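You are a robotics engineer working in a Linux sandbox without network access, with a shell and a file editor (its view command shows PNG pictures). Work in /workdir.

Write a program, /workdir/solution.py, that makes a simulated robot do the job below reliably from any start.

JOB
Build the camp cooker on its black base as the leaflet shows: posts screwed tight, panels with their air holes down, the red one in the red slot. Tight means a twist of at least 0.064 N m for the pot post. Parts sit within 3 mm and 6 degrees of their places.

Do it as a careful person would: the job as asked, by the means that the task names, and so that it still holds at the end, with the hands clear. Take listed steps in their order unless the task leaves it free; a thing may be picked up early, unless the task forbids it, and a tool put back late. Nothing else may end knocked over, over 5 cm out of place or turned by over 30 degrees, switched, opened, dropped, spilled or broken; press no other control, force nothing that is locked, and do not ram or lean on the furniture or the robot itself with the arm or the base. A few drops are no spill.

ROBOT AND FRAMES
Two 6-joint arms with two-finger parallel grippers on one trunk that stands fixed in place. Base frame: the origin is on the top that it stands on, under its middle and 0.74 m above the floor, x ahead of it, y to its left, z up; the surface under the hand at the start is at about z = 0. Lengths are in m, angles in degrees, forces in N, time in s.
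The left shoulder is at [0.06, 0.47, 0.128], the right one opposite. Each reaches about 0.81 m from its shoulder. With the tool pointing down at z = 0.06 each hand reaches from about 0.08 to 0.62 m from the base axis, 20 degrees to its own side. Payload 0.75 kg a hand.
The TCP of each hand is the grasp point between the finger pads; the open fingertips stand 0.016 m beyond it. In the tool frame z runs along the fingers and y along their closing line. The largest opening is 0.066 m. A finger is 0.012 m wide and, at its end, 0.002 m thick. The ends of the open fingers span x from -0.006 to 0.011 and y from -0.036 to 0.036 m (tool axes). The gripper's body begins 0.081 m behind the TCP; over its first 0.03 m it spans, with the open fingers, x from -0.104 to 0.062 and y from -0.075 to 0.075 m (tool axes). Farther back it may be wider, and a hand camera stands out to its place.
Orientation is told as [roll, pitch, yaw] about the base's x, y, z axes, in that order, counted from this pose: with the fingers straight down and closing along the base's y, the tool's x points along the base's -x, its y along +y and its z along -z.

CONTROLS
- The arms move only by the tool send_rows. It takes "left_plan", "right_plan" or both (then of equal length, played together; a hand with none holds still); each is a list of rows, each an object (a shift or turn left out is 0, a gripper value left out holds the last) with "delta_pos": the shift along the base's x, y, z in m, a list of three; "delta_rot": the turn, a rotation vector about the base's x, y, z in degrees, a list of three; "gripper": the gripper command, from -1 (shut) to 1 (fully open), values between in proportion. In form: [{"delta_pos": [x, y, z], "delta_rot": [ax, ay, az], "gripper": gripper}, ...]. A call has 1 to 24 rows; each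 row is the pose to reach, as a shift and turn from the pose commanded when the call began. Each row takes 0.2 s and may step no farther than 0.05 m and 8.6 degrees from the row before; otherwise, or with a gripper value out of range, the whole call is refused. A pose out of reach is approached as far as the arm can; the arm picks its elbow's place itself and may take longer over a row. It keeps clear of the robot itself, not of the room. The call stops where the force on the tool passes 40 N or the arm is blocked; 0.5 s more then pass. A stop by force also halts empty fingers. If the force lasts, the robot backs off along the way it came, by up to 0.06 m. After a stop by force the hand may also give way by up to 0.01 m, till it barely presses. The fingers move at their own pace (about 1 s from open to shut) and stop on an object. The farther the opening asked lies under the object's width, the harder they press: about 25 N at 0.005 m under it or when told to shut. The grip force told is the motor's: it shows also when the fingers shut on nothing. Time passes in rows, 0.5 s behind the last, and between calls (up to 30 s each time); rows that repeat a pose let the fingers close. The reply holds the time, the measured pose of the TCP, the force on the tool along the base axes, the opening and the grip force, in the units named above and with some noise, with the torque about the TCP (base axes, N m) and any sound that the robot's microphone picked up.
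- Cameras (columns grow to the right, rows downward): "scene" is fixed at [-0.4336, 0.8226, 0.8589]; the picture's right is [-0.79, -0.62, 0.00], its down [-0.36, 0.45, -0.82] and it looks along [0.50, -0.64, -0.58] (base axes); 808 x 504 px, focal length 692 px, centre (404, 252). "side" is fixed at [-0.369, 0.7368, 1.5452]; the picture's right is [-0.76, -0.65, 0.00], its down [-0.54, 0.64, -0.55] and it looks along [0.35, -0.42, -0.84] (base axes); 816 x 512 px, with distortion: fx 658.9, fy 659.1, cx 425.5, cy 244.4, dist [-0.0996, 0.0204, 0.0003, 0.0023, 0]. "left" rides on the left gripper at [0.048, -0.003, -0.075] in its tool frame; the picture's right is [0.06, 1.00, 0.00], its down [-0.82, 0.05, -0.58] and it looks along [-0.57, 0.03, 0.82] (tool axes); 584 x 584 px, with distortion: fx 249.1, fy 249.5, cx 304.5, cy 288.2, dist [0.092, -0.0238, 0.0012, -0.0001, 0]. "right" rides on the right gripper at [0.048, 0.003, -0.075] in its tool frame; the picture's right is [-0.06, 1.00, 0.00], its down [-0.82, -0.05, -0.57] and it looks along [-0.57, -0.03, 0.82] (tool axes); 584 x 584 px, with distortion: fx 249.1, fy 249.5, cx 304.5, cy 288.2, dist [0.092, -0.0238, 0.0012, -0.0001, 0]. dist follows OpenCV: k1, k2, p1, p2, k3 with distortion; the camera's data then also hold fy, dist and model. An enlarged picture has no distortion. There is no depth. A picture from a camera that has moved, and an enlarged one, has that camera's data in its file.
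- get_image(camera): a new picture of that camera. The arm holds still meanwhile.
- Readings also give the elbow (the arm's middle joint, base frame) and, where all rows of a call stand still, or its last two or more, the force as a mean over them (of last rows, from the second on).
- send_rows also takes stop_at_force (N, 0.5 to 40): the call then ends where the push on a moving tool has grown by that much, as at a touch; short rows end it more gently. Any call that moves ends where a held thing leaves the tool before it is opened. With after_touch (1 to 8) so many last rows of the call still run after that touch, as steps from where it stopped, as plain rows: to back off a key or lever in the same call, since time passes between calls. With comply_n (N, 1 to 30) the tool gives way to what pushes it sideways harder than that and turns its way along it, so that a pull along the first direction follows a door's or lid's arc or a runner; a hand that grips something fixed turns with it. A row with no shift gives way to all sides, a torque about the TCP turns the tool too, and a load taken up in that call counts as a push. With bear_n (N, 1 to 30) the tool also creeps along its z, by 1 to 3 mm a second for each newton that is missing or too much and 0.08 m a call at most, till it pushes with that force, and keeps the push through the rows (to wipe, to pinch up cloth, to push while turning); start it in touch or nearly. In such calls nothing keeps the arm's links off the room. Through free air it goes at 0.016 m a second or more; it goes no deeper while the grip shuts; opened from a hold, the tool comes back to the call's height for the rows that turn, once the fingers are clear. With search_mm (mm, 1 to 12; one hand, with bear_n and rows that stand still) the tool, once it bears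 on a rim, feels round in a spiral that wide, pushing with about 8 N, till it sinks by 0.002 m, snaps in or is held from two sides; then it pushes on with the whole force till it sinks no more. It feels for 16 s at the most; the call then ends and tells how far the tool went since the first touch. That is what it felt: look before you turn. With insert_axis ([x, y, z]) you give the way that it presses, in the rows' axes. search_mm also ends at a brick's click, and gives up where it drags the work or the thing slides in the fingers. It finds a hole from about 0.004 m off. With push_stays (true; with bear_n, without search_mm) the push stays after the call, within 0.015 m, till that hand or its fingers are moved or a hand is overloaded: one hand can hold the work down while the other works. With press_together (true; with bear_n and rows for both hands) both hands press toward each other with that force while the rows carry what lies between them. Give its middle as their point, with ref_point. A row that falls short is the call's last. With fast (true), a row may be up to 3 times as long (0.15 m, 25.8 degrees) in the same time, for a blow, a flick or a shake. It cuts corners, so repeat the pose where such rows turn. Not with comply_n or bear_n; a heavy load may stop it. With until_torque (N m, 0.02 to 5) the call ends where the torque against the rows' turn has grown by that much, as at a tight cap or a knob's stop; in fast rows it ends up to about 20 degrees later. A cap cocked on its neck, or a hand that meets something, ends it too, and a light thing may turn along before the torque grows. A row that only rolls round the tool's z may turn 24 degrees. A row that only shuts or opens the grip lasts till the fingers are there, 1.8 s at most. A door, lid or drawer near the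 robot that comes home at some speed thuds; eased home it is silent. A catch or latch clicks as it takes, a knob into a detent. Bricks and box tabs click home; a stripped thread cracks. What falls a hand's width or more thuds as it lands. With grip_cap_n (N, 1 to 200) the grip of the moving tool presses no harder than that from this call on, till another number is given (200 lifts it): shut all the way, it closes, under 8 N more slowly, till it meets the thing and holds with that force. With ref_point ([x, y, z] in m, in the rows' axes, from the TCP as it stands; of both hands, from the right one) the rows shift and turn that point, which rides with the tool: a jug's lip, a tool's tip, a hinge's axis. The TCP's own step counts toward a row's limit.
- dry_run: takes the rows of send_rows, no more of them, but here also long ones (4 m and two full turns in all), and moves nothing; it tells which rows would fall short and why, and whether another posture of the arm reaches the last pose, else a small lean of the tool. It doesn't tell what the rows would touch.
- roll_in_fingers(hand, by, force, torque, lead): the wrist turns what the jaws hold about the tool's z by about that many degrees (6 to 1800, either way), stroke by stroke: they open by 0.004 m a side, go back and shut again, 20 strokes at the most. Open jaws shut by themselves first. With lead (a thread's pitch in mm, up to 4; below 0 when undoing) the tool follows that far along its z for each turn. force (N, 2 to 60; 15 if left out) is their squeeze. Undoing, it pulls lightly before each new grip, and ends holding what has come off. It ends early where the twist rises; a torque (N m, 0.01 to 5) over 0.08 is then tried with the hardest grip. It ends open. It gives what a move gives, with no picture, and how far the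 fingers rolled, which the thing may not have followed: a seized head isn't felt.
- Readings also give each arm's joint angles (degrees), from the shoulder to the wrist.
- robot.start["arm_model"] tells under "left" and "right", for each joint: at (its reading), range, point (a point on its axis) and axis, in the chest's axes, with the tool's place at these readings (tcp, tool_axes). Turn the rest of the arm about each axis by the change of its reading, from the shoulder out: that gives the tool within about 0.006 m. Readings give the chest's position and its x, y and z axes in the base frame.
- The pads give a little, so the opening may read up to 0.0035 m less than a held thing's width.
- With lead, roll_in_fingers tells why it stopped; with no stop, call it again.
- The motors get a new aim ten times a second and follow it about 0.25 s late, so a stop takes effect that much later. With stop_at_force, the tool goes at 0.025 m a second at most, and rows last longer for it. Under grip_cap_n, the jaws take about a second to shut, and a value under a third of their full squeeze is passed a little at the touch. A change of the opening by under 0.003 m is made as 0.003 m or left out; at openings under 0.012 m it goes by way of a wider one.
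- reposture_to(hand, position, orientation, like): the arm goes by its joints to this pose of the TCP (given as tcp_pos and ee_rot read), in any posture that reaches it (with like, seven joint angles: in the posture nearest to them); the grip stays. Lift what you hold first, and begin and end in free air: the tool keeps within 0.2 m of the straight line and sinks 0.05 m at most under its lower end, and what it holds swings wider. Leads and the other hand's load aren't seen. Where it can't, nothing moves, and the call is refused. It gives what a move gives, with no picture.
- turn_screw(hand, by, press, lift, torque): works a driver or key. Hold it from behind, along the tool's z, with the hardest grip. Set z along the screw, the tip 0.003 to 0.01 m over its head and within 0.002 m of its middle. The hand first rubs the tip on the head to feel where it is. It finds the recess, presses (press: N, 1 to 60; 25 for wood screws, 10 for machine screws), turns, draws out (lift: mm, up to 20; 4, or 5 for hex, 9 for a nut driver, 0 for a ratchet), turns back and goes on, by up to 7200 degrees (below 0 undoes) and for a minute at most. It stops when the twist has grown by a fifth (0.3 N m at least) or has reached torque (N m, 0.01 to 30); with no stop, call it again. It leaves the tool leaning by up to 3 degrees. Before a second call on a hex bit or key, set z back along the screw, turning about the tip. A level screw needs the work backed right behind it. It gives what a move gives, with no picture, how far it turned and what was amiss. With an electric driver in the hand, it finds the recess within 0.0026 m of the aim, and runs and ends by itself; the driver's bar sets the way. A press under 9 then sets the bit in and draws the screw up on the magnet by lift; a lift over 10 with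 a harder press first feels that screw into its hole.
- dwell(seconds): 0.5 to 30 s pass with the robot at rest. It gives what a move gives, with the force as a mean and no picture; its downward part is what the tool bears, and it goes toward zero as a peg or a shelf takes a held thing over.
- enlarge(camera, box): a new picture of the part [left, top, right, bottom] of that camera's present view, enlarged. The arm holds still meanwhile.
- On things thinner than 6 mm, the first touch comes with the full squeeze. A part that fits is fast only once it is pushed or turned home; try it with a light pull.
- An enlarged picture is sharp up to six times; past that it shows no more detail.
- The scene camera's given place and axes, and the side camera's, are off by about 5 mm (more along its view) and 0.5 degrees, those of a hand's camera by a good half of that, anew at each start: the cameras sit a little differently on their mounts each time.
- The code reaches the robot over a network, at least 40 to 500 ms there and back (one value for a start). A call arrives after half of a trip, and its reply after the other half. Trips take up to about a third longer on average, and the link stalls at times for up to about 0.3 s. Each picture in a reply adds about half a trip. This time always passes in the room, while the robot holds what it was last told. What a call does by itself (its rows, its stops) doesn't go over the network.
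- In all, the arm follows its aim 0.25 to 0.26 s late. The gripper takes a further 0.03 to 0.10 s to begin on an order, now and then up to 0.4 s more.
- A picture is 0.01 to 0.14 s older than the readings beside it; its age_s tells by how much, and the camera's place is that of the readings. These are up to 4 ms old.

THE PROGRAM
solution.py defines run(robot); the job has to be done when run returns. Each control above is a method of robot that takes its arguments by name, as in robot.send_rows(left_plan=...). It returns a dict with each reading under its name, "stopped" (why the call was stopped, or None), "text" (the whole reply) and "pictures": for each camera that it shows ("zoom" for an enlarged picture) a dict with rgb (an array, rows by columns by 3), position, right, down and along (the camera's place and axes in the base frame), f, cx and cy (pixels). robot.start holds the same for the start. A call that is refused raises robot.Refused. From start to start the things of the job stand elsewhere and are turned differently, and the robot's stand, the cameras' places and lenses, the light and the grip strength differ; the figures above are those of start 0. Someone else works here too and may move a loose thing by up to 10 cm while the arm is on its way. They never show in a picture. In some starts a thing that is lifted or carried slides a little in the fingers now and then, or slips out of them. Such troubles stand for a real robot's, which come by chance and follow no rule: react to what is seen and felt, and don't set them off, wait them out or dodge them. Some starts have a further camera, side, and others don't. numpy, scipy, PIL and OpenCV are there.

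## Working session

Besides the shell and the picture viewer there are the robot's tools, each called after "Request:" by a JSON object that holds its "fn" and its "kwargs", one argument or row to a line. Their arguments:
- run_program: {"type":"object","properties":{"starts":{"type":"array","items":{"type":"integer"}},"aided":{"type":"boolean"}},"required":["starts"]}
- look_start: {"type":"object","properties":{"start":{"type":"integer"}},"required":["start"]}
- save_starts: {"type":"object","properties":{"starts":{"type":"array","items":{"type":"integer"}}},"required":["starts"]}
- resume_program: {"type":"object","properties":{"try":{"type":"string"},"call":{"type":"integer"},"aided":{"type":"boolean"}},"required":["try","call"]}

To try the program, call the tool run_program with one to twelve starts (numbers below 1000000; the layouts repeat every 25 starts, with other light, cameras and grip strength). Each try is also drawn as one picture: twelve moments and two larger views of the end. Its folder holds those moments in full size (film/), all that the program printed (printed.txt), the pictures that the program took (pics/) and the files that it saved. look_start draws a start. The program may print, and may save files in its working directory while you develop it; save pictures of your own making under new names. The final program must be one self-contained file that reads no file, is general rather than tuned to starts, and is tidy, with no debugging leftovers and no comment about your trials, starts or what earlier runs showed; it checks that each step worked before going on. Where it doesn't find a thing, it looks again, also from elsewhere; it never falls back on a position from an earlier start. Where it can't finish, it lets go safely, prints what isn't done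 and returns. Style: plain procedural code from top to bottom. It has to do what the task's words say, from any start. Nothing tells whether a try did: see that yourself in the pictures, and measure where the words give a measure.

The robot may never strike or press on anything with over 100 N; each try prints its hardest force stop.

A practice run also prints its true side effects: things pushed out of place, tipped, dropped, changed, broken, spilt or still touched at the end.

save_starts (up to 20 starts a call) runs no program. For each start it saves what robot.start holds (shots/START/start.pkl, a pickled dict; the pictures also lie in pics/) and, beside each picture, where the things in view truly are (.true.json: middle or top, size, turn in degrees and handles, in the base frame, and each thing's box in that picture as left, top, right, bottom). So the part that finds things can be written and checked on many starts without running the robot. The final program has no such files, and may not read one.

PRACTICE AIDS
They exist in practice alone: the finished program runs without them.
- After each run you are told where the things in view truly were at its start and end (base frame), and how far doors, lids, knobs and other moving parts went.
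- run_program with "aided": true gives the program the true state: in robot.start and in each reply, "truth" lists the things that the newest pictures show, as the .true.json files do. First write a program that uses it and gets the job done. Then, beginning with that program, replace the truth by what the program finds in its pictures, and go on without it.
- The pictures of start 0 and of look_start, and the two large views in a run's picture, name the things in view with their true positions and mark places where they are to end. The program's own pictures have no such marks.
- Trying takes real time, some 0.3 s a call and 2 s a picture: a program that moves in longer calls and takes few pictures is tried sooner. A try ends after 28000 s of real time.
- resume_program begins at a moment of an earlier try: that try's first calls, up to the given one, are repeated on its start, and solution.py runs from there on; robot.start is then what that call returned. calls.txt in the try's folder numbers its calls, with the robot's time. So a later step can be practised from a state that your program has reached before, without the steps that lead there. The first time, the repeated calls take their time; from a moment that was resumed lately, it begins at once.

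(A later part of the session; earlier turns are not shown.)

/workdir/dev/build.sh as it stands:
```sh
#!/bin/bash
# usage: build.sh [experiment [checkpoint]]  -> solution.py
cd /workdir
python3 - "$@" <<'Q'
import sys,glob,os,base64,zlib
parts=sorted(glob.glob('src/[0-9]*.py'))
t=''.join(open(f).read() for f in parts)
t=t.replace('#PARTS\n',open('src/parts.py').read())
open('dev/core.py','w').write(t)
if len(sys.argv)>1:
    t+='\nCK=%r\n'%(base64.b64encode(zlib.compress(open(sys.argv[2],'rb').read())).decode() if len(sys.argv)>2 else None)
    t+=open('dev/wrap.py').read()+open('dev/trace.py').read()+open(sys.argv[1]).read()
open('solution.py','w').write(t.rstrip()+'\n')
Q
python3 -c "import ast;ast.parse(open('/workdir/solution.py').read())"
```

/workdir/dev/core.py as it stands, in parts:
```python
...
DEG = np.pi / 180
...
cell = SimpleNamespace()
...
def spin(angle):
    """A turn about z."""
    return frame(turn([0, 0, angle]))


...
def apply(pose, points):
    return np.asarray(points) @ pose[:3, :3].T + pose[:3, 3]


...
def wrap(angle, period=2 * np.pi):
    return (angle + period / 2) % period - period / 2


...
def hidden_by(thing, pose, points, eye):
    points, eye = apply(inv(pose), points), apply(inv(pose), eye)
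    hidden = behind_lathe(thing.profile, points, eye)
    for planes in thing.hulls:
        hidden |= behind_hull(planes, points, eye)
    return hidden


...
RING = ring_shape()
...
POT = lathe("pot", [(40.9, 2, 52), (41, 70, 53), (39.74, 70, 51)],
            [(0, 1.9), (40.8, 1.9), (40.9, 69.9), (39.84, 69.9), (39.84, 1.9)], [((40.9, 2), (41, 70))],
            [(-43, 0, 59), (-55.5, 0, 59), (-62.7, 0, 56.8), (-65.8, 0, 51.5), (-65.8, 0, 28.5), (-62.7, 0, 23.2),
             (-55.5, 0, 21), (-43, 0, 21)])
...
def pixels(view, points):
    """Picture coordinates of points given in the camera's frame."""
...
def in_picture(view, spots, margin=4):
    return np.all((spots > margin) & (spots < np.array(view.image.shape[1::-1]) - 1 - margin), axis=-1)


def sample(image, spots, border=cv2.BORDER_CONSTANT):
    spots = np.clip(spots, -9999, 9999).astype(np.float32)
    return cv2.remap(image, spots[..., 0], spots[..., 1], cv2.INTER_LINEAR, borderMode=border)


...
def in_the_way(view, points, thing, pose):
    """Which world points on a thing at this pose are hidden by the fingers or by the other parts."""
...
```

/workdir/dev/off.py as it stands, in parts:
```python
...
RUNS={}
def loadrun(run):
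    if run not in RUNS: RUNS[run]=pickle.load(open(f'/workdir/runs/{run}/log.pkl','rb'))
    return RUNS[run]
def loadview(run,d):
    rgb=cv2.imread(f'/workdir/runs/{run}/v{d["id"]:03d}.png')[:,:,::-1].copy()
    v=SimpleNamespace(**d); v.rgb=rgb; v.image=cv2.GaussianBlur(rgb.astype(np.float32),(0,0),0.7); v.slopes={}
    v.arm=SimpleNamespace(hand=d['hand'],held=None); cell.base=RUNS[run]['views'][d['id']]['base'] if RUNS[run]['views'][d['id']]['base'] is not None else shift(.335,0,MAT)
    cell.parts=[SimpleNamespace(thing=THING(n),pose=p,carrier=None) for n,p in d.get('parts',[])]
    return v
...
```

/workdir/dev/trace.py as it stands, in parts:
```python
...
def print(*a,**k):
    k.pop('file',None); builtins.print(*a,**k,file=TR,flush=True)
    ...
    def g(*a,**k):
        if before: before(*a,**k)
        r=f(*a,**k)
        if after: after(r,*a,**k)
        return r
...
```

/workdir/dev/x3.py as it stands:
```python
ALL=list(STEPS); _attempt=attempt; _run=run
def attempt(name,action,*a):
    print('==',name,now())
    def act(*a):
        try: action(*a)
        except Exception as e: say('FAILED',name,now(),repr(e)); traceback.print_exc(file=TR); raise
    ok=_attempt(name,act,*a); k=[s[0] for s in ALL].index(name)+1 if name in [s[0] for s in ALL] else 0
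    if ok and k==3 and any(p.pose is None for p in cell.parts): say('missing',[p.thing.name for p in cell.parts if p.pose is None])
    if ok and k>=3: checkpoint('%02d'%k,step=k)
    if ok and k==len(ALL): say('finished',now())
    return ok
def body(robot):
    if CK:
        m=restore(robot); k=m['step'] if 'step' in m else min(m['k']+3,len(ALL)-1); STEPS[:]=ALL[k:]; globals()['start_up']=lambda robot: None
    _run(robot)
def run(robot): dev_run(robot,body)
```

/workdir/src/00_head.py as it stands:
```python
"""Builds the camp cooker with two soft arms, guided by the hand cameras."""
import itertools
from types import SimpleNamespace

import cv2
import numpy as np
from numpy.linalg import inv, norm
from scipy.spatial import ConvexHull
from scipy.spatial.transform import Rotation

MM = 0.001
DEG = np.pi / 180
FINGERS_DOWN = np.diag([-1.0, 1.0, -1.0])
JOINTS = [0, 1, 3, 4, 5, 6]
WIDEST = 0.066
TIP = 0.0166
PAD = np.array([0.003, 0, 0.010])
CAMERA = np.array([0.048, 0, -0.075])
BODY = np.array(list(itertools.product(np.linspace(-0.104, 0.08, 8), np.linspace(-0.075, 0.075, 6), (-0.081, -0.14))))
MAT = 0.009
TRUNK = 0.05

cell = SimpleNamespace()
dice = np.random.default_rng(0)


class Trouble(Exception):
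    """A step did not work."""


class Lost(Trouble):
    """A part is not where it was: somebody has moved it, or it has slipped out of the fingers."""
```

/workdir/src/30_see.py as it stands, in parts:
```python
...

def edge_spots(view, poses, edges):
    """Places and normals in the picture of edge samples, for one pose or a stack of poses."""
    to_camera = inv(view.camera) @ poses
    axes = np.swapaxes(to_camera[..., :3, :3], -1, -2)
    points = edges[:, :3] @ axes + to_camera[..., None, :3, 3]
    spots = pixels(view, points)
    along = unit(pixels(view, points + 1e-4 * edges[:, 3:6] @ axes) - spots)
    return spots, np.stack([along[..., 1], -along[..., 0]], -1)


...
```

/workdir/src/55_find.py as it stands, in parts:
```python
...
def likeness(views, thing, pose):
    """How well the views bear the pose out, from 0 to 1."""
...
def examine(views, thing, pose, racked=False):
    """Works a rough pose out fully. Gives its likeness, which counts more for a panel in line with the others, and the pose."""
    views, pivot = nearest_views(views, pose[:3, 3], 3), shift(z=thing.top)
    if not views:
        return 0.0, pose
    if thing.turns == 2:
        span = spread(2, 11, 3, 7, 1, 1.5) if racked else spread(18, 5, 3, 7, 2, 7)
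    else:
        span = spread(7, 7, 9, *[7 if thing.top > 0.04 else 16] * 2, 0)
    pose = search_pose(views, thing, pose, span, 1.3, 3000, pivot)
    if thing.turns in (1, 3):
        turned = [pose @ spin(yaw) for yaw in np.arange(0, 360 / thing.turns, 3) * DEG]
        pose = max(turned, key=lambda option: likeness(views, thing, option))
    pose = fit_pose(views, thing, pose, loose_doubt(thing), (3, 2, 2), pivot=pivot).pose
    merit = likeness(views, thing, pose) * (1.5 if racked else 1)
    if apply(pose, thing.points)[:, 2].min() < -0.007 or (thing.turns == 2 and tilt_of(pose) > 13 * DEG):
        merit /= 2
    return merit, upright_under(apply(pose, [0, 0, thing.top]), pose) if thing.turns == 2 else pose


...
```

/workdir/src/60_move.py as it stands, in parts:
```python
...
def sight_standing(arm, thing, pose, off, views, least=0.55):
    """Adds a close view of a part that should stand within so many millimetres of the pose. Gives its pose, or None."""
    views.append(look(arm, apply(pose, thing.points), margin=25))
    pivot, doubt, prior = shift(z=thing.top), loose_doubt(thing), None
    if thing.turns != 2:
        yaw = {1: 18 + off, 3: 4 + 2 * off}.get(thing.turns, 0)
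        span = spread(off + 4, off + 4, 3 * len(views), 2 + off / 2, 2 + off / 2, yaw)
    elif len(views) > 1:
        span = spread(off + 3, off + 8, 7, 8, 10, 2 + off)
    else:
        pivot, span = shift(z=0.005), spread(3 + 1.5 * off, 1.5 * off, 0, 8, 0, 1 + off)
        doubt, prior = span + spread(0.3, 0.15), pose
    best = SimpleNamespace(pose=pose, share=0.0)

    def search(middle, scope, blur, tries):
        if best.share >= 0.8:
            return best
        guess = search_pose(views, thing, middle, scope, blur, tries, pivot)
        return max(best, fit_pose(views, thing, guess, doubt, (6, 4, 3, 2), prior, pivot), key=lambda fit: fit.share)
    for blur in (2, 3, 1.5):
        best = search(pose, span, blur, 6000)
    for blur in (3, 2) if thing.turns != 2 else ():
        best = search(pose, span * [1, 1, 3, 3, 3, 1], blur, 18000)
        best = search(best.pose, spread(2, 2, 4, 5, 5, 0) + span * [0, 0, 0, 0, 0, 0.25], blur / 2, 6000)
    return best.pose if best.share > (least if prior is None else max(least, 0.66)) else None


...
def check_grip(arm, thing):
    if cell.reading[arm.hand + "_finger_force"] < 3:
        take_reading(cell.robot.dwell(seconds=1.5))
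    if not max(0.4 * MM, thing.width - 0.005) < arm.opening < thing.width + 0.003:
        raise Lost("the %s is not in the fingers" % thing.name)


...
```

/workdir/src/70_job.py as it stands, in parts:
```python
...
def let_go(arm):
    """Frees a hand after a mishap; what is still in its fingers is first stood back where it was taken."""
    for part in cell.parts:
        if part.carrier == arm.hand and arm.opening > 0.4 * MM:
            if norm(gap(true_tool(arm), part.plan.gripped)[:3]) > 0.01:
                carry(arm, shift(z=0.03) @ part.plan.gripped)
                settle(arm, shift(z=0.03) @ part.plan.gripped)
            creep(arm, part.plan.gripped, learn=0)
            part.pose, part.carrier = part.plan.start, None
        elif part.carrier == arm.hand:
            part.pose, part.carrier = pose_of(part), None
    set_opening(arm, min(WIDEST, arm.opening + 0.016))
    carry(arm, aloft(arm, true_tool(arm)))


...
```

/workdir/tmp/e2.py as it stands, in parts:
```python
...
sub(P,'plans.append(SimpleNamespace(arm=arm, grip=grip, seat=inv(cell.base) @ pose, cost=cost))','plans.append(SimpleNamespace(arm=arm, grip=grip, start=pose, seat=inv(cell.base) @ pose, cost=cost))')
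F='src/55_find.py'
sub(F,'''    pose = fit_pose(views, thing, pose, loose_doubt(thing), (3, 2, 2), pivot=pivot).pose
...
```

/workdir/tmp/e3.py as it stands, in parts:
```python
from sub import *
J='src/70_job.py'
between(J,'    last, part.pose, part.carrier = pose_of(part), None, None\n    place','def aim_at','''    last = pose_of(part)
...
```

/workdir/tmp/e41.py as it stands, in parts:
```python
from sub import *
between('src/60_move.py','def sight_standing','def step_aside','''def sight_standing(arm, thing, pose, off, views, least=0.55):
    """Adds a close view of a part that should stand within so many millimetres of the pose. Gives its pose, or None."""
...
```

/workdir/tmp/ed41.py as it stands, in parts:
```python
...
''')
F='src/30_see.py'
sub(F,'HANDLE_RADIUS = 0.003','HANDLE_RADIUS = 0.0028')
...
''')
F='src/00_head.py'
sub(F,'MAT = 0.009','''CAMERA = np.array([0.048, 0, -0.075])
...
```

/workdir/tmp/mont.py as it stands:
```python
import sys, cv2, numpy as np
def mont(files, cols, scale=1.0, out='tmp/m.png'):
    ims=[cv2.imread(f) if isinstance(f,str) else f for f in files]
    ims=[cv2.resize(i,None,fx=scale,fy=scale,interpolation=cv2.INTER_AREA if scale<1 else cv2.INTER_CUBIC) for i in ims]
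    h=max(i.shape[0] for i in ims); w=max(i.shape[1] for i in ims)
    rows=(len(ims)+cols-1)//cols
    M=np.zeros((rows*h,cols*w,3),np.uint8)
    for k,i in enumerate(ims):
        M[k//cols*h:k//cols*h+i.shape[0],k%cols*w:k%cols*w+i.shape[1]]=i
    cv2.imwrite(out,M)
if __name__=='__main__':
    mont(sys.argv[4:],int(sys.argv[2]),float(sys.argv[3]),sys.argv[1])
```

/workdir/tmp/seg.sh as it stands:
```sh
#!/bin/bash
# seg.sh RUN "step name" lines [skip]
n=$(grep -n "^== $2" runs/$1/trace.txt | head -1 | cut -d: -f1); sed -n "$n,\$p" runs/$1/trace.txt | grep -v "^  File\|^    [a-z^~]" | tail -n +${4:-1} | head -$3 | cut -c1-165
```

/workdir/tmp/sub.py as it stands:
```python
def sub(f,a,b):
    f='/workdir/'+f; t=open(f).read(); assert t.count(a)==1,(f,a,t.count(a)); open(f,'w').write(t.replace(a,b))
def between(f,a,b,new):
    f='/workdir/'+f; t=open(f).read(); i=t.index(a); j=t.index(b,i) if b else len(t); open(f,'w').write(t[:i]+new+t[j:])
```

View /workdir/tmp/m.png

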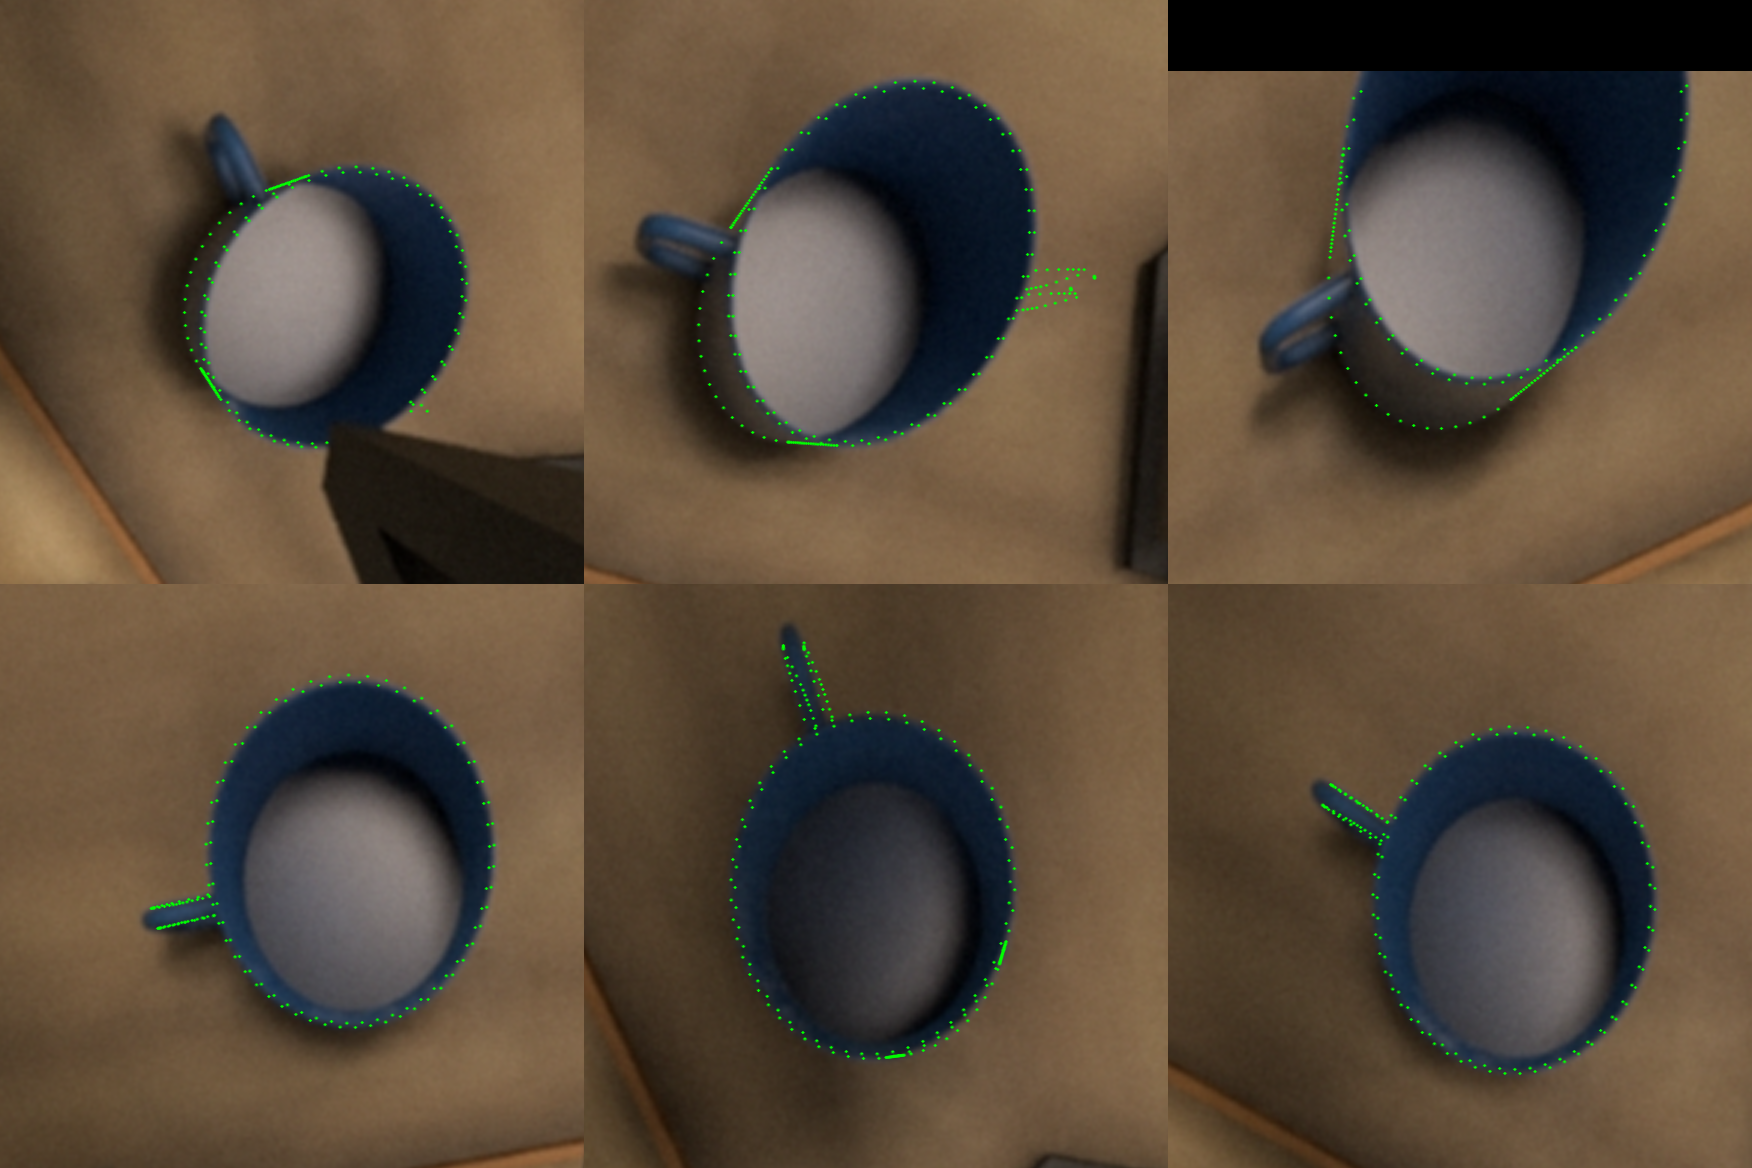

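```bash
cd /workdir && cat > tmp/potblue.py <<'Q'
import sys,glob,os; sys.path.insert(0,'/workdir/dev')
from off import *
def handle_blues(views, pose):
    """For the points of the pot's handle that should show clear of the pot, how blue the views are there."""
    loop = POT.handle[1:-1]
    points, blues = apply(pose, np.linspace(loop[:-1], loop[1:], 4).reshape(-1, 3)), []
    for view in views:
        eye, spots = view.camera[:3, 3], pixels(view, apply(inv(view.camera), points))
        clear = in_picture(view, spots) & ~in_the_way(view, points, POT, pose) & ~hidden_by(POT, pose, 3 * points - 2 * eye, eye)
        red, _, blue = sample(view.image, spots[None])[0].T
        blues.append(((blue - red) / (blue + red + 20))[clear])
    return np.concatenate(blues)
if __name__=='__main__':
  for p in sorted(glob.glob('/workdir/runs/03[479]*/log.pkl')):
    run=p.split('/')[-2]; d=loadrun(run); seen=set(); out=[]; far=[]
    for f in d['fits']:
        key=tuple(sorted(w['id'] for w in f['views']))
        if f['thing']!='pot' or key in seen: continue
        f=max([g for g in d['fits'] if g['thing']=='pot' and tuple(sorted(w['id'] for w in g['views']))==key],key=lambda g:g['share']); seen.add(key)
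        if f['share']<0.55: continue
        V=[loadview(run,w) for w in f['views']]
        if not any(p.thing.name=='pot' and p.pose is not None and norm((p.pose-f['pose'])[:3,3])>0.02 for p in cell.parts) or True:
            cell.parts=[p for p in cell.parts if p.thing.name!='pot']
        b=handle_blues(V,f['pose'])
        if len(V)>1 and V[0].fx<260:
            Y=np.arange(0,360,3); S=np.array([handle_blues(V,f['pose']@spin(y*DEG)).clip(0).sum() for y in Y]); k=S.argmax(); o=S[abs(wrap((Y-Y[k])*DEG))>30*DEG].max()
            far.append(f'FAR y{wrap(Y[k]*DEG)/DEG:.0f} {S[k]:.1f}/{o:.1f}')
        else:
            W=[handle_blues(V,f['pose']@spin(y*DEG)) for y in range(30,340,20)]; w=max([np.median(x) for x in W if len(x)>3],default=-9)
            out.append(f'{len(b)}:{np.median(b) if len(b) else 9:.2f}({w:.2f})')
    print(run[:3],run[-3:],*far,*out,flush=True); RUNS.clear()
Q
python3 tmp/potblue.py
```

```text
034 139 FAR y0 4.7/0.3 20:0.20(-0.18) 20:0.18(-0.18) 20:0.38(-0.01) 20:0.34(-0.01) 20:0.42(-0.01)
034 140 FAR y0 5.2/0.2
034 141 FAR y0 4.1/0.1
034 142 FAR y0 4.7/0.2 20:0.19(-0.22) 20:0.18(-0.22) 20:0.25(-0.06) 20:0.27(-0.22) 20:0.30(-0.07)
034 143 FAR y0 5.1/0.4 20:0.24(-0.20) 20:0.23(-0.10) 20:0.29(-0.07) 20:0.29(-0.06) 20:0.29(-0.06) 20:0.29(-0.06) 20:0.29(-0.05)
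034 144 FAR y0 4.7/0.1 20:0.23(-0.17) 20:0.21(-0.18) 20:0.34(-0.04) 20:0.33(-0.04) 20:0.37(-0.03)
034 146 FAR y0 5.3/0.2 20:0.28(-0.19) 20:0.26(-0.11) 20:0.31(-0.03) 20:0.30(-0.01) 20:0.33(-0.01)
034 147 FAR y0 5.6/0.4 20:0.26(-0.10) 20:0.13(-0.01) 20:0.19(-0.03) 20:0.17(-0.02) 20:0.31(-0.02)
034 148 FAR y0 4.4/0.1 20:0.30(-0.19) 20:0.25(-0.11) 20:0.28(-0.13) 20:0.29(-0.20) 20:0.32(-0.06)
034 149 FAR y0 4.0/0.1 20:0.27(-0.24) 18:0.13(-0.15) 18:0.20(-0.10) 18:0.21(-0.10) 20:0.27(-0.08)
034 152 FAR y0 4.8/0.2 20:0.23(-0.22) 20:0.24(-0.21) 20:0.23(-0.21) 20:0.25(-0.22) 20:0.29(-0.04)
034 158 FAR y0 6.8/0.1 20:0.15(-0.24) 20:0.26(-0.07) 20:0.25(-0.07) 20:0.29(-0.03)
037 200 FAR y0 4.6/0.2 20:0.31(-0.19) 20:0.26(-0.17) 20:0.31(-0.03) 20:0.30(-0.04) 20:0.33(-0.01) 10:0.08(-0.00)
037 201 FAR y0 5.5/0.3 20:0.21(-0.17) 20:0.22(-0.17) 20:0.32(-0.01) 20:0.31(-0.02) 20:0.32(-0.02) 20:0.31(-0.02) 20:0.32(-0.01) 20:0.33(-0.01) 20:0.35(-0.02) 11:0.11(0.01) 11:0.12(0.00) 31:0.31(-0.00) 11:0.13(-0.02) 11:0.11(0.01) 30:0.34(0.01) 11:0.12(-0.02) 11:0.23(0.01) 30:0.26(0.02) 10:0.19(0.03) 10:0.11(0.00)
037 203 FAR y0 3.8/0.2 20:0.21(-0.18) 20:0.18(-0.16) 20:0.23(-0.10) 20:0.23(-0.10) 20:0.23(-0.10) 20:0.23(-0.10) 20:0.24(-0.10) 20:0.23(-0.10) 20:0.16(-0.11) 10:0.02(-0.01)
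037 204 FAR y0 6.0/0.1 20:0.17(-0.16) 20:0.27(-0.08) 20:0.37(-0.02) 20:0.35(-0.02) 20:0.27(-0.02) 40:0.31(-0.02) 20:0.34(-0.02) 20:0.28(-0.02) 20:0.29(-0.02) 20:0.26(-0.01) 20:0.28(-0.02) 20:0.27(-0.02) 20:0.33(-0.02) 11:0.13(-0.02)
037 205 FAR y0 4.6/0.1
037 206 FAR y0 3.5/0.1 20:0.11(-0.25) 20:0.10(-0.26) 20:0.22(-0.09) 20:0.24(-0.11) 20:0.22(-0.11) 20:0.21(-0.10) 20:0.26(-0.07) 11:0.04(-0.05)
037 209 FAR y0 4.4/0.1 20:0.25(-0.23) 20:0.16(-0.25) 20:0.28(-0.10) 20:0.24(-0.10) 20:0.26(-0.11) 20:0.24(-0.11) 20:0.30(-0.10)
037 213 FAR y0 4.8/0.1 FAR y0 17.1/0.0 20:0.21(-0.21) 20:0.25(-0.13) 20:0.24(-0.04) 20:0.23(-0.07) 20:0.29(-0.07) 10:0.10(-0.01)
037 215 FAR y0 4.9/0.0
037 216 FAR y0 4.6/0.3 20:0.30(-0.19) 20:0.27(-0.19) 20:0.26(-0.04) 20:0.29(-0.04) 20:0.31(-0.04) 40:0.32(-0.05) 20:0.28(-0.03) 20:0.28(-0.03) 20:0.26(-0.03) 20:0.27(-0.03) 20:0.30(-0.04) 11:0.09(-0.01)
037 220
037 224 FAR y0 5.5/0.3 20:0.25(-0.20) 20:0.25(-0.12) 20:0.28(-0.19) 20:0.29(-0.21) 20:0.28(-0.21) 20:0.28(-0.21) 20:0.32(-0.06) 10:0.06(-0.01)
039 201 FAR y0 5.8/0.3 20:0.21(-0.17) 20:0.25(-0.17) 20:0.35(-0.01) 20:0.34(-0.02) 20:0.37(-0.01) 40:0.36(0.02) 20:0.34(0.00) 20:0.35(-0.01) 20:0.35(0.00) 20:0.34(-0.00) 20:0.28(-0.00) 11:0.14(0.00)
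039 202 FAR y0 4.3/0.2 20:0.18(-0.21) 20:0.27(-0.07) 20:0.27(-0.09) 20:0.31(-0.07) 40:0.31(-0.05) 20:0.30(-0.04) 20:0.27(-0.07) 20:0.27(-0.10) 20:0.26(-0.08) 20:0.31(-0.09) 11:0.09(-0.01)
039 205 FAR y0 4.7/0.2
039 207 FAR y0 9.1/0.3 20:0.34(-0.15) 20:0.31(-0.08) 20:0.28(-0.15) 20:0.29(-0.16) 20:0.34(-0.02) 10:0.10(-0.00)
039 208 FAR y0 5.9/0.3 20:0.32(-0.17) 20:0.15(-0.18) 20:0.23(-0.05) 20:0.23(-0.05) 20:0.29(-0.02) 40:0.29(-0.05) 20:0.24(-0.05) 20:0.23(-0.05) 20:0.23(-0.04) 20:0.23(-0.04) 20:0.30(-0.04) 10:0.07(0.00)
039 210 FAR y0 6.6/0.1 20:0.17(-0.23) 20:0.24(-0.08) 20:0.24(-0.10) 20:0.27(-0.08) 11:0.05(-0.07)
039 211 FAR y0 10.1/0.2 20:0.19(-0.19) 20:0.25(-0.19) 20:0.32(-0.03) 20:0.32(-0.01) 20:0.35(-0.02) 11:0.13(0.01)
039 212 FAR y0 4.9/0.3 20:0.29(-0.17) 20:0.28(-0.17) 20:0.24(-0.04) 20:0.27(-0.03) 20:0.31(-0.03) 10:0.11(-0.00)
039 214 FAR y0 3.4/0.1 FAR y165 10.8/0.1 FAR y0 15.0/0.0 20:-0.23(-0.24) 20:-0.23(-0.24) 20:-0.11(-0.09) 20:-0.10(-0.10) 15:-0.24(-0.23) 34:-0.23(-0.24) 20:0.28(-0.23) 8:0.31(-0.22) 20:0.32(-0.10) 20:0.30(-0.23) 20:0.33(-0.10) 11:0.05(-0.08)
039 215 FAR y0 5.1/0.2 20:0.15(-0.23) 20:0.13(-0.23) 20:0.22(-0.06) 20:0.20(-0.03) 20:0.26(-0.02) 10:0.05(-0.05)
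039 217 FAR y0 8.3/0.3 20:0.34(-0.17) 20:0.29(-0.17) 20:0.24(-0.16) 20:0.25(-0.18) 20:0.25(-0.18) 20:0.25(-0.18) 20:0.30(-0.03) 10:0.09(-0.02)
039 220 FAR y0 4.2/0.1 20:0.17(-0.23) 20:0.12(-0.23) 20:0.26(-0.05) 20:0.24(-0.06) 20:0.24(-0.06) 20:0.26(-0.06) 20:0.32(-0.05) 11:0.06(-0.03)
```

```bash
cd /workdir/tmp && cat > e42.py <<'Q'
from sub import *
sub('src/30_see.py','''def edge_spots(view, poses, edges):''','''def handle_blues(views, pose):
    """How blue the views are where the handle of the pot at this pose should show clear of the pot."""
    loop, blues = POT.handle[1:-1], []
    points = apply(pose, np.linspace(loop[:-1], loop[1:], 4).reshape(-1, 3))
    for view in views:
        eye, spots = view.camera[:3, 3], pixels(view, apply(inv(view.camera), points))
        covered = in_the_way(view, points, POT, pose) | hidden_by(POT, pose, 3 * points - 2 * eye, eye)
        red, _, blue = sample(view.image, spots[None])[0].T
        blues.append(((blue - red) / (blue + red + 20))[in_picture(view, spots) & ~covered])
    return np.concatenate(blues)


def edge_spots(view, poses, edges):''')
sub('src/55_find.py','''    if thing.turns in (1, 3):
        turned = [pose @ spin(yaw) for yaw in np.arange(0, 360 / thing.turns, 3) * DEG]
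        pose = max(turned, key=lambda option: likeness(views, thing, option))
''','''    turned = [pose @ spin(yaw) for yaw in np.arange(0, 360 / thing.turns, 3) * DEG]
    if thing.name == "pot":
        pose = max(turned, key=lambda option: handle_blues(views, option).clip(0).sum())
    elif thing is RING:
        pose = max(turned, key=lambda option: likeness(views, thing, option))
''')
sub('src/60_move.py','''    return best.pose if best.share > (least if prior is None else max(least, 0.66)) else None
''','''    if thing is POT and (handle_blues(views, best.pose) - 0.05).clip(-0.05, 0.05).sum() < 0:
        return None
    return best.pose if best.share > (least if prior is None else max(least, 0.66)) else None
''')
Q
python3 e42.py; cd ..; dev/build.sh dev/x3.py; python3 - <<'Q'
import glob,re,collections
R=collections.defaultdict(list)
for f in sorted(glob.glob('/workdir/runs/03[479]*/trace.txt')):
    t=open(f,errors='ignore').read()
    if '== finding the parts' not in t: continue
    b=t.split('== finding the parts')[1].split('\n== ')[0]
    L=collections.defaultdict(list)
    for m in re.finditer(r'examine (.*?) (True|False) (\S+) \[(.*?)\]',b): L[m.group(1)].append(float(m.group(3)))
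    for k,v in L.items():
        n={'post':3,'tall panel':5}.get(k,1); v=sorted(v)[::-1]+[0]*6
        R[k].append((v[n-1],v[n],f.split('/')[-2]))
for k,v in R.items():
    print(k,'lowest true',[(a,r[:3]+r[-3:]) for a,b,r in sorted(v)[:6]],'highest next',sorted([b for a,b,r in v])[-5:])
Q
```

```text
ring lowest true [(0.27, '039220'), (0.36, '037204'), (0.42, '039210'), (0.42, '039212'), (0.43, '037216'), (0.44, '037206')] highest next [0.17, 0.18, 0.18, 0.2, 0.22]
pot lowest true [(0.43, '039214'), (0.45, '039220'), (0.48, '037216'), (0.49, '037224'), (0.49, '037201'), (0.5, '039210')] highest next [0.25, 0.25, 0.27, 0.27, 0.3]
lid lowest true [(0.55, '039212'), (0.58, '037205'), (0.58, '039205'), (0.58, '039211'), (0.58, '039210'), (0.6, '039214')] highest next [0.28, 0.29, 0.3, 0.31, 0.31]
stove lowest true [(0.4, '037200'), (0.41, '039210'), (0.42, '039212'), (0.43, '039215'), (0.43, '037215'), (0.44, '037224')] highest next [0.32, 0.32, 0.32, 0.32, 0.34]
pan lowest true [(0.4, '039220'), (0.41, '039214'), (0.45, '037216'), (0.47, '039211'), (0.49, '037209'), (0.52, '037224')] highest next [0.18, 0.18, 0.18, 0.19, 0.23]
cover lowest true [(0.43, '039220'), (0.45, '039212'), (0.45, '037205'), (0.47, '039205'), (0.48, '037200'), (0.49, '039214')] highest next [0.19, 0.2, 0.21, 0.21, 0.21]
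post lowest true [(0.38, '037204'), (0.41, '039205'), (0.42, '037216'), (0.43, '037213'), (0.43, '039210'), (0.44, '039211')] highest next [0.4, 0.44, 0.45, 0.46, 0.46]
tall panel lowest true [(0.06, '039217'), (0.33, '037205'), (0.34, '039212'), (0.35, '039208'), (0.37, '039210'), (0.38, '037216')] highest next [0.42, 0.42, 0.42, 0.43, 0.43]
red panel lowest true [(0.24, '039217'), (0.32, '039211'), (0.32, '039202'), (0.33, '037201'), (0.34, '039215'), (0.34, '037216')] highest next [0.28, 0.28, 0.32, 0.34, 0.35]
```

```bash
cd /workdir && python3 - <<'Q'
import glob,re,collections
R=collections.defaultdict(list)
for f in sorted(glob.glob('/workdir/runs/03*/trace.txt')):
    cur=None
    for l in open(f,errors='ignore'):
        m=re.match(r' take (.*?) c\d+',l)
        if m: cur=m.group(1)
        if 'plan_wedge' in l: cur='wedge'
        m=re.match(r'   grip +c\d+ t\d+ 0 -> (\S+) (\S+)N',l)
        if m and cur in('pan','pot','tall panel','red panel','ring','wedge'): R[cur].append(float(m.group(1)))
for k,v in R.items(): print(k,len(v),sorted(v)[:14],sorted(v)[-5:])
Q
tmp/seg.sh 039_start212 "pan" 40; grep -l "slipped out\|not in the fingers" runs/03*/trace.txt; grep -h "RECOVER.*\(slipped\|not in the fingers\)" runs/0[23]*/trace.txt
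```

```text
tall panel 425 [0.6, 0.6, 0.6, 0.7, 0.7, 0.7, 0.7, 0.7, 0.7, 0.7, 0.7, 0.7, 0.7, 0.7] [4.1, 4.2, 4.2, 4.2, 4.2]
pan 51 [0.4, 0.4, 0.5, 0.5, 0.5, 0.5, 0.6, 0.7, 0.7, 0.7, 0.7, 0.8, 0.8, 0.8] [1.6, 1.6, 1.6, 1.7, 5.5]
ring 48 [2.0, 2.0, 2.0, 2.0, 2.0, 2.0, 2.0, 2.0, 2.1, 2.1, 2.1, 2.1, 2.1, 2.1] [2.3, 2.3, 2.3, 2.4, 2.4]
wedge 687 [1.2, 1.3, 1.4, 1.4, 1.4, 1.4, 1.4, 1.4, 1.4, 1.4, 1.4, 1.4, 1.4, 1.4] [4.2, 4.3, 5.2, 5.2, 5.2]
red panel 38 [0.6, 0.7, 0.7, 0.7, 0.7, 0.7, 0.7, 0.7, 0.7, 0.7, 0.8, 0.8, 0.8, 0.8] [0.9, 0.9, 1.0, 1.0, 1.0]
pot 45 [0.7, 0.9, 1.0, 1.0, 1.0, 1.0, 1.0, 1.0, 1.1, 1.1, 1.1, 1.1, 1.1, 1.1] [1.6, 1.7, 1.7, 1.8, 2.0]
== pan c260 t511
 take pan c260 t511 right cost 15.4 at [179.9 -84.9 6.2] grip [33.0 0.0 11.5] lean 0
   grip   c261 t514 18 -> 17.8 0.1N
      fit154 c263 v[82] pan share 0.80 n 81 at [179.15 -84.64   6.38] tilt 12.7 d [-0.05 -0.13  0.14 -0.34  0.17 -0.07]
   creep  c264 t520 off [-0.2 0.2 1.3 -0.3 -0.0 -0.7] z 35.1 F [0.1 -1.1 1.1]
   settle c264 t520 off [-0.2 0.2 1.3 -0.3 -0.0 -0.7] z 35.1 F [0.1 -1.1 1.1]
   grip   c265 t521 0 -> 0.4 29.9N
the pan is not in the fingers
 RECOVER pan c265 t521 Lost('the pan is not in the fingers') open 0.4
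   grip   c266 t523 16 -> 16.4 0.1N
      fit155 c269 v[83] pan share 0.80 n 113 at [178.92 -84.13   6.06] tilt 12.5 d [ 0.3  -0.23  0.33 -0.67 -0.49 -0.15]
      fit156 c272 v[83, 84] pan share 0.76 n 209 at [178.89 -83.87   5.57] tilt 12.4 d [ 0.06  0.25 -0.25  1.11 -0.17  0.24]
      fit157 c272 v[83, 84] pan share 0.77 n 210 at [178.89 -83.87   5.58] tilt 12.4 d [ 0.23  0.18 -0.77 -0.59  0.18 -0.13]
      fit158 c272 v[83, 84] pan share 0.77 n 210 at [178.89 -83.86   5.58] tilt 12.4 d [ 0.19  0.04 -0.36 -0.12 -0.57 -0.03]
 take pan c272 t537 right cost 15.7 at [178.9 -83.9 5.6] grip [33.0 0.0 11.5] lean 0
   grip   c273 t540 18 -> 16.4 0.1N
      fit159 c275 v[85] pan share 0.75 n 83 at [179.12 -83.56   6.44] tilt 12.8 d [-0.16 -0.06  0.23 -0.82  0.16 -0.18]
      fit160 c275 v[85] pan share 0.75 n 83 at [179.12 -83.56   6.43] tilt 12.8 d [-0.13 -0.08  0.3  -0.25  1.58 -0.05]
      fit161 c275 v[85] pan share 0.75 n 83 at [179.12 -83.55   6.43] tilt 12.7 d [ 0.   -0.05  0.2  -0.97 -0.26 -0.22]
   creep  c276 t546 off [-0.6 -0.4 -2.4 -0.2 -0.1 -0.4] z 24.8 F [0.1 0.3 0.7]
   settle c279 t550 off [0.9 0.6 1.0 0.3 -0.1 0.1] z 28.2 F [0.0 0.6 -1.3]
   grip   c280 t551 0 -> 1.3 29.4N
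   creep  c281 t553 off [0.0 -0.8 0.1 -0.1 -0.0 -0.2] z 58.7 F [0.0 -0.1 -2.4]
      fit162 c282 v[86] pan share 0.36 n 31 at [179.12 -83.72  36.98] tilt 12.4 d [-0.09  0.06  0.32 -0.17  0.27 -0.06]
      fit163 c282 v[86] pan share 0.74 n 65 at [180.2  -84.48  36.46] tilt 13.0 d [ 0.99 -0.7  -0.2   0.29 -0.33 -0.02]
      fit164 c282 v[86] pan share 0.76 n 67 at [180.18 -84.83  37.26] tilt 13.8 d [ 0.97 -1.05  0.6  -0.41 -1.17 -0.17]
      fit165 c282 v[86] pan share 0.63 n 54 at [181.05 -83.58  35.19] tilt 13.9 d [ 1.84  0.2  -1.47  0.64 -1.17  0.06]
 put c282 t553 [-0.0 0.0 10.0]
      fit166 c284 v[87] base share 0.97 n 127 at [336.39 -52.94   8.84] tilt 0.1 d [ 0.06 -0.03  0.08  0.01  0.05 -0.03]
      fit167 c285 v[88] pan share 0.76 n 64 at [339.93 -52.83  41.94] tilt 0.6 d [-0.29 -0.14 -0.27 -0.08  0.05  0.19]
      fit168 c285 v[88] pan share 0.76 n 64 at [339.93 -52.86  41.99] tilt 0.5 d [-0.29 -0.17 -0.23 -0.12  0.08  0.03]
      fit169 c285 v[88] pan share 0.73 n 61 at [340.31 -53.03  42.94] tilt 1.8 d [ 0.1  -0.35  0.72 -0.1  -1.19  0.05]
   creep  c286 t561 off [-0.5 -0.5 -0.6 0.1 -0.2 0.2] z 51.1 F [-1.3 0.6 0.6]
   settle c286 t561 off [-0.5 -0.5 -0.7 0.1 -0.2 0.2] z 51.1 F [-1.3 0.6 0.6]
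   off_seat beside 0.8 above 8.8 tilt 0.2
   creep  c287 t563 off [-0.6 -0.1 1.0 0.2 -0.0 -0.0] z 41.3 F [0.7 1.2 1.3]
   off_seat beside 0.6 above -0.9 tilt 0.2
      fit170 c288 v[89] pan share 0.80 n 47 at [335.7  -53.41  18.58] tilt 0.9 d [-0.09 -0.3   0.6  -0.48  0.89  0.01]
      fit171 c288 v[89] pan share 0.80 n 47 at [335.76 -53.43  18.71] tilt 0.8 d [-0.03 -0.32  0.73 -0.56  0.68 -0.  ]
      fit172 c288 v[89] pan share 0.80 n 48 at [335.7  -53.41  18.58] tilt 0.9 d [-0.09 -0.3   0.6  -0.48  0.89  0.01]
runs/032_start105/trace.txt
runs/032_start109/trace.txt
runs/034_start141/trace.txt
runs/034_start146/trace.txt
runs/037_start201/trace.txt
runs/037_start203/trace.txt
runs/037_start205/trace.txt
runs/037_start215/trace.txt
runs/039_start210/trace.txt
runs/039_start212/trace.txt
 RECOVER tall panel c532 t849 Lost('a part slipped out of the left hand') open 0.0
 RECOVER pan c259 t554 Lost('the pan is not in the fingers') open 0.4
 RECOVER lid c758 t1284 Lost('the lid is not in the fingers') open 31.4
 RECOVER tall panel c463 t951 Lost('a part slipped out of the left hand') open 0.0
 RECOVER tall panel c416 t803 Lost('a part slipped out of the right hand') open 0.0
 RECOVER pan c278 t543 Lost('the pan is not in the fingers') open 5.7
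 RECOVER post c95 t219 Lost('a part slipped out of the left hand') open 5.0
 RECOVER pan c265 t521 Lost('the pan is not in the fingers') open 0.4
```

```bash
cd /workdir/tmp && cat > e43.py <<'Q'
from sub import *
sub('src/00_head.py','''WIDEST = 0.066
''','''WIDEST = 0.066
EMPTY = 0.00025
''')
sub('src/60_move.py','max(0.4 * MM, thing.width - 0.005)','max(EMPTY, thing.width - 0.005)')
sub('src/70_job.py','arm.opening > 0.4 * MM','arm.opening > EMPTY')
Q
python3 e43.py; cd ..; cat tmp/slipouts.py; python3 tmp/slipouts.py 2>&1 | tail -60
```

```text
import pickle,glob,sys,numpy as np
tot=0
for f in sorted(sum([glob.glob(f'/workdir/runs/{r}_start*/log.pkl') for r in sys.argv[1:]],[])):
    d=pickle.load(open(f,'rb')); L=d['log']; tot+=1
    for i,e in enumerate(L):
        r=e['r']
        if r.get('stopped') and 'left the tool' in r['stopped']:
            h='left' if 'left_plan' in e['args'] else 'right'; p=np.array(r[h+'_tcp_pos'])
            near=lambda T: sorted(T or [],key=lambda t:np.linalg.norm(np.array(t['centre'])-p))[:1]
            j=i-1
            while j>0 and not L[j]['args'].get('grip_cap_n'): j-=1
            b=[t for t in L[i-1]['r'].get('truth') or [] if t['name']!='cooker base']; q=np.array([x['r'][h+'_tcp_pos'] for x in L[:i] if h+'_tcp_pos' in x['r']][-1])
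            b=sorted(b,key=lambda t:np.linalg.norm((np.array(t['centre'])-q)[:2]))[:1]
            after=[t for t in L[min(i+2,len(L)-1)]['r'].get('truth') or [] if b and t['name']==b[0]['name']]
            print(f.split('/')[-2],e['n'],'calls since grip',i-j,r['stopped'][:30],'tcp',q.round(3),'->',p.round(3),[(t['name'],t['centre'],t['tilt']) for t in b],'=>',[(t['centre'],t['yaw'],t['tilt']) for t in near(after)])
print(tot)
0
```

```bash
cd /workdir; python3 tmp/slipouts.py 026 027 028 029 030 031 032 033 034 037 039 2>&1 | cut -c1-260| tail -40; grep -h "left the tool" runs/0*/trace.txt | head -3 | cut -c1-400; for r in 032_start105 034_start141 034_start146 037_start201 037_start203 037_start205 039_start210; do echo $r; grep -n "RECOVER\|FAILED\|finished\|look_for\|found" runs/$r/trace.txt | head -8 | cut -c1-150; done
```

```text
031_start101 174 calls since grip 6 stopped in row 3 (left hand):  tcp [0.373 0.009 0.105] -> [0.372 0.009 0.106] [('tall windscreen panel', [0.372, 0.009, 0.061], 6)] => [([0.376, 0.016, 0.061], -30.0, 6)]
031_start101 335 calls since grip 10 stopped in row 3 (left hand):  tcp [0.292 0.007 0.106] -> [0.292 0.007 0.107] [('tall windscreen panel', [0.293, 0.016, 0.061], 6)] => [([0.296, 0.012, 0.062], -149.0, 1)]
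031_start102 174 calls since grip 7 stopped in row 3 (left hand):  tcp [0.377 0.014 0.106] -> [0.376 0.014 0.106] [('tall windscreen panel', [0.371, 0.009, 0.061], 6)] => [([0.373, 0.013, 0.062], -29.0, 0)]
031_start102 264 calls since grip 7 stopped in row 2 (left hand):  tcp [0.377 0.014 0.106] -> [0.378 0.012 0.107] [('tall windscreen panel', [0.375, 0.017, 0.061], 6)] => [([0.375, 0.017, 0.061], -30.0, 6)]
031_start104 500 calls since grip 10 stopped in row 3 (left hand):  tcp [ 0.412 -0.006  0.104] -> [ 0.411 -0.006  0.104] [('tall windscreen panel', [0.409, -0.005, 0.061], 6)] => [([0.417, -0.005, 0.061], -90.0, 6)]
034_start141 532 calls since grip 1 stopped in row 7 (left hand):  tcp [0.396 0.234 0.099] -> [0.397 0.239 0.129] [('tall windscreen panel', [0.399, 0.237, 0.052], 3)] => [([0.407, 0.264, 0.046], 0.0, 32)]
037_start203 463 calls since grip 1 stopped in row 8 (left hand):  tcp [0.396 0.234 0.097] -> [0.394 0.234 0.127] [('tall windscreen panel', [0.4, 0.236, 0.052], 1)] => [([0.4, 0.235, 0.052], 0.0, 0)]
037_start205 416 calls since grip 1 stopped in row 7 (right hand): tcp [ 0.296 -0.071  0.107] -> [ 0.297 -0.072  0.136] [('tall windscreen panel', [0.297, -0.072, 0.062], 2)] => [([0.297, -0.069, 0.061], -30.0, 6)]
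039_start210 95 calls since grip 1 stopped in row 7 (left hand):  tcp [0.264 0.148 0.076] -> [0.264 0.15  0.105] [('pot post', [0.265, 0.15, 0.051], 0)] => [([0.267, 0.144, 0.051], -94.0, 10)]
73
   [174 send_rows] stopped in row 3 (left hand): the held thing left the tool; the commanded pose is now the measured one []
   [335 send_rows] stopped in row 3 (left hand): the held thing left the tool; the commanded pose is now the measured one []
   [174 send_rows] stopped in row 3 (left hand): the held thing left the tool; the commanded pose is now the measured one []
032_start105
034_start141
810: RECOVER tall panel c532 t849 Lost('a part slipped out of the left hand') open 0.0
812: look_for tall panel c534 t852 [391.4 253.6 41.2]
836:   found [397.3 174.1 9.0] tilt 0
843: RECOVER tall panel c544 t873 Lost('the tall panel is not where it was') open 22.4
845: look_for tall panel c546 t876 [397.3 174.1 9.0]
869:   found [391.8 162.1 9.0] tilt 0
876: RECOVER tall panel c556 t896 Lost('the tall panel is not where it was') open 21.6
878: look_for tall panel c558 t899 [391.8 162.1 9.0]
034_start146
428: RECOVER pan c259 t554 Lost('the pan is not in the fingers') open 0.4
430: look_for pan c261 t558 [162.4 -95.5 4.3]
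446:   found [161.7 -94.7 0.1] tilt 10
1217:finished c783 t1460
037_start201
1172: RECOVER lid c758 t1284 Lost('the lid is not in the fingers') open 31.4
1175: look_for lid c761 t1289 [250.9 340.2 7.0]
1191:   found [246.3 342.6 5.8] tilt 1
1585:FAILED the last check c1077 t1815 Trouble('the left hand was stopped on its way')
1743:finished c1169 t2000
037_start203
747: RECOVER tall panel c463 t951 Lost('a part slipped out of the left hand') open 0.0
749: look_for tall panel c465 t954 [402.9 244.1 38.5]
773:   found [403.3 243.9 9.0] tilt 0
1322:finished c833 t1652
037_start205
656: RECOVER tall panel c416 t803 Lost('a part slipped out of the right hand') open 0.0
666: look_for tall panel c426 t823 [297.1 -67.6 48.2]
688:   found [397.1 418.1 9.0] tilt 0
695: RECOVER tall panel c437 t852 Lost('the tall panel is not where it was') open 21.8
697: look_for tall panel c439 t855 [397.1 418.1 9.0]
765:FAILED tall panel at -60 degrees c484 t949 Trouble('the tall panel was not found')
794:    look_for(part, last)
798:  File "solution.py", line 1170, in look_for
039_start210
223: RECOVER post c95 t219 Lost('a part slipped out of the left hand') open 5.0
1219:finished c767 t1491
```

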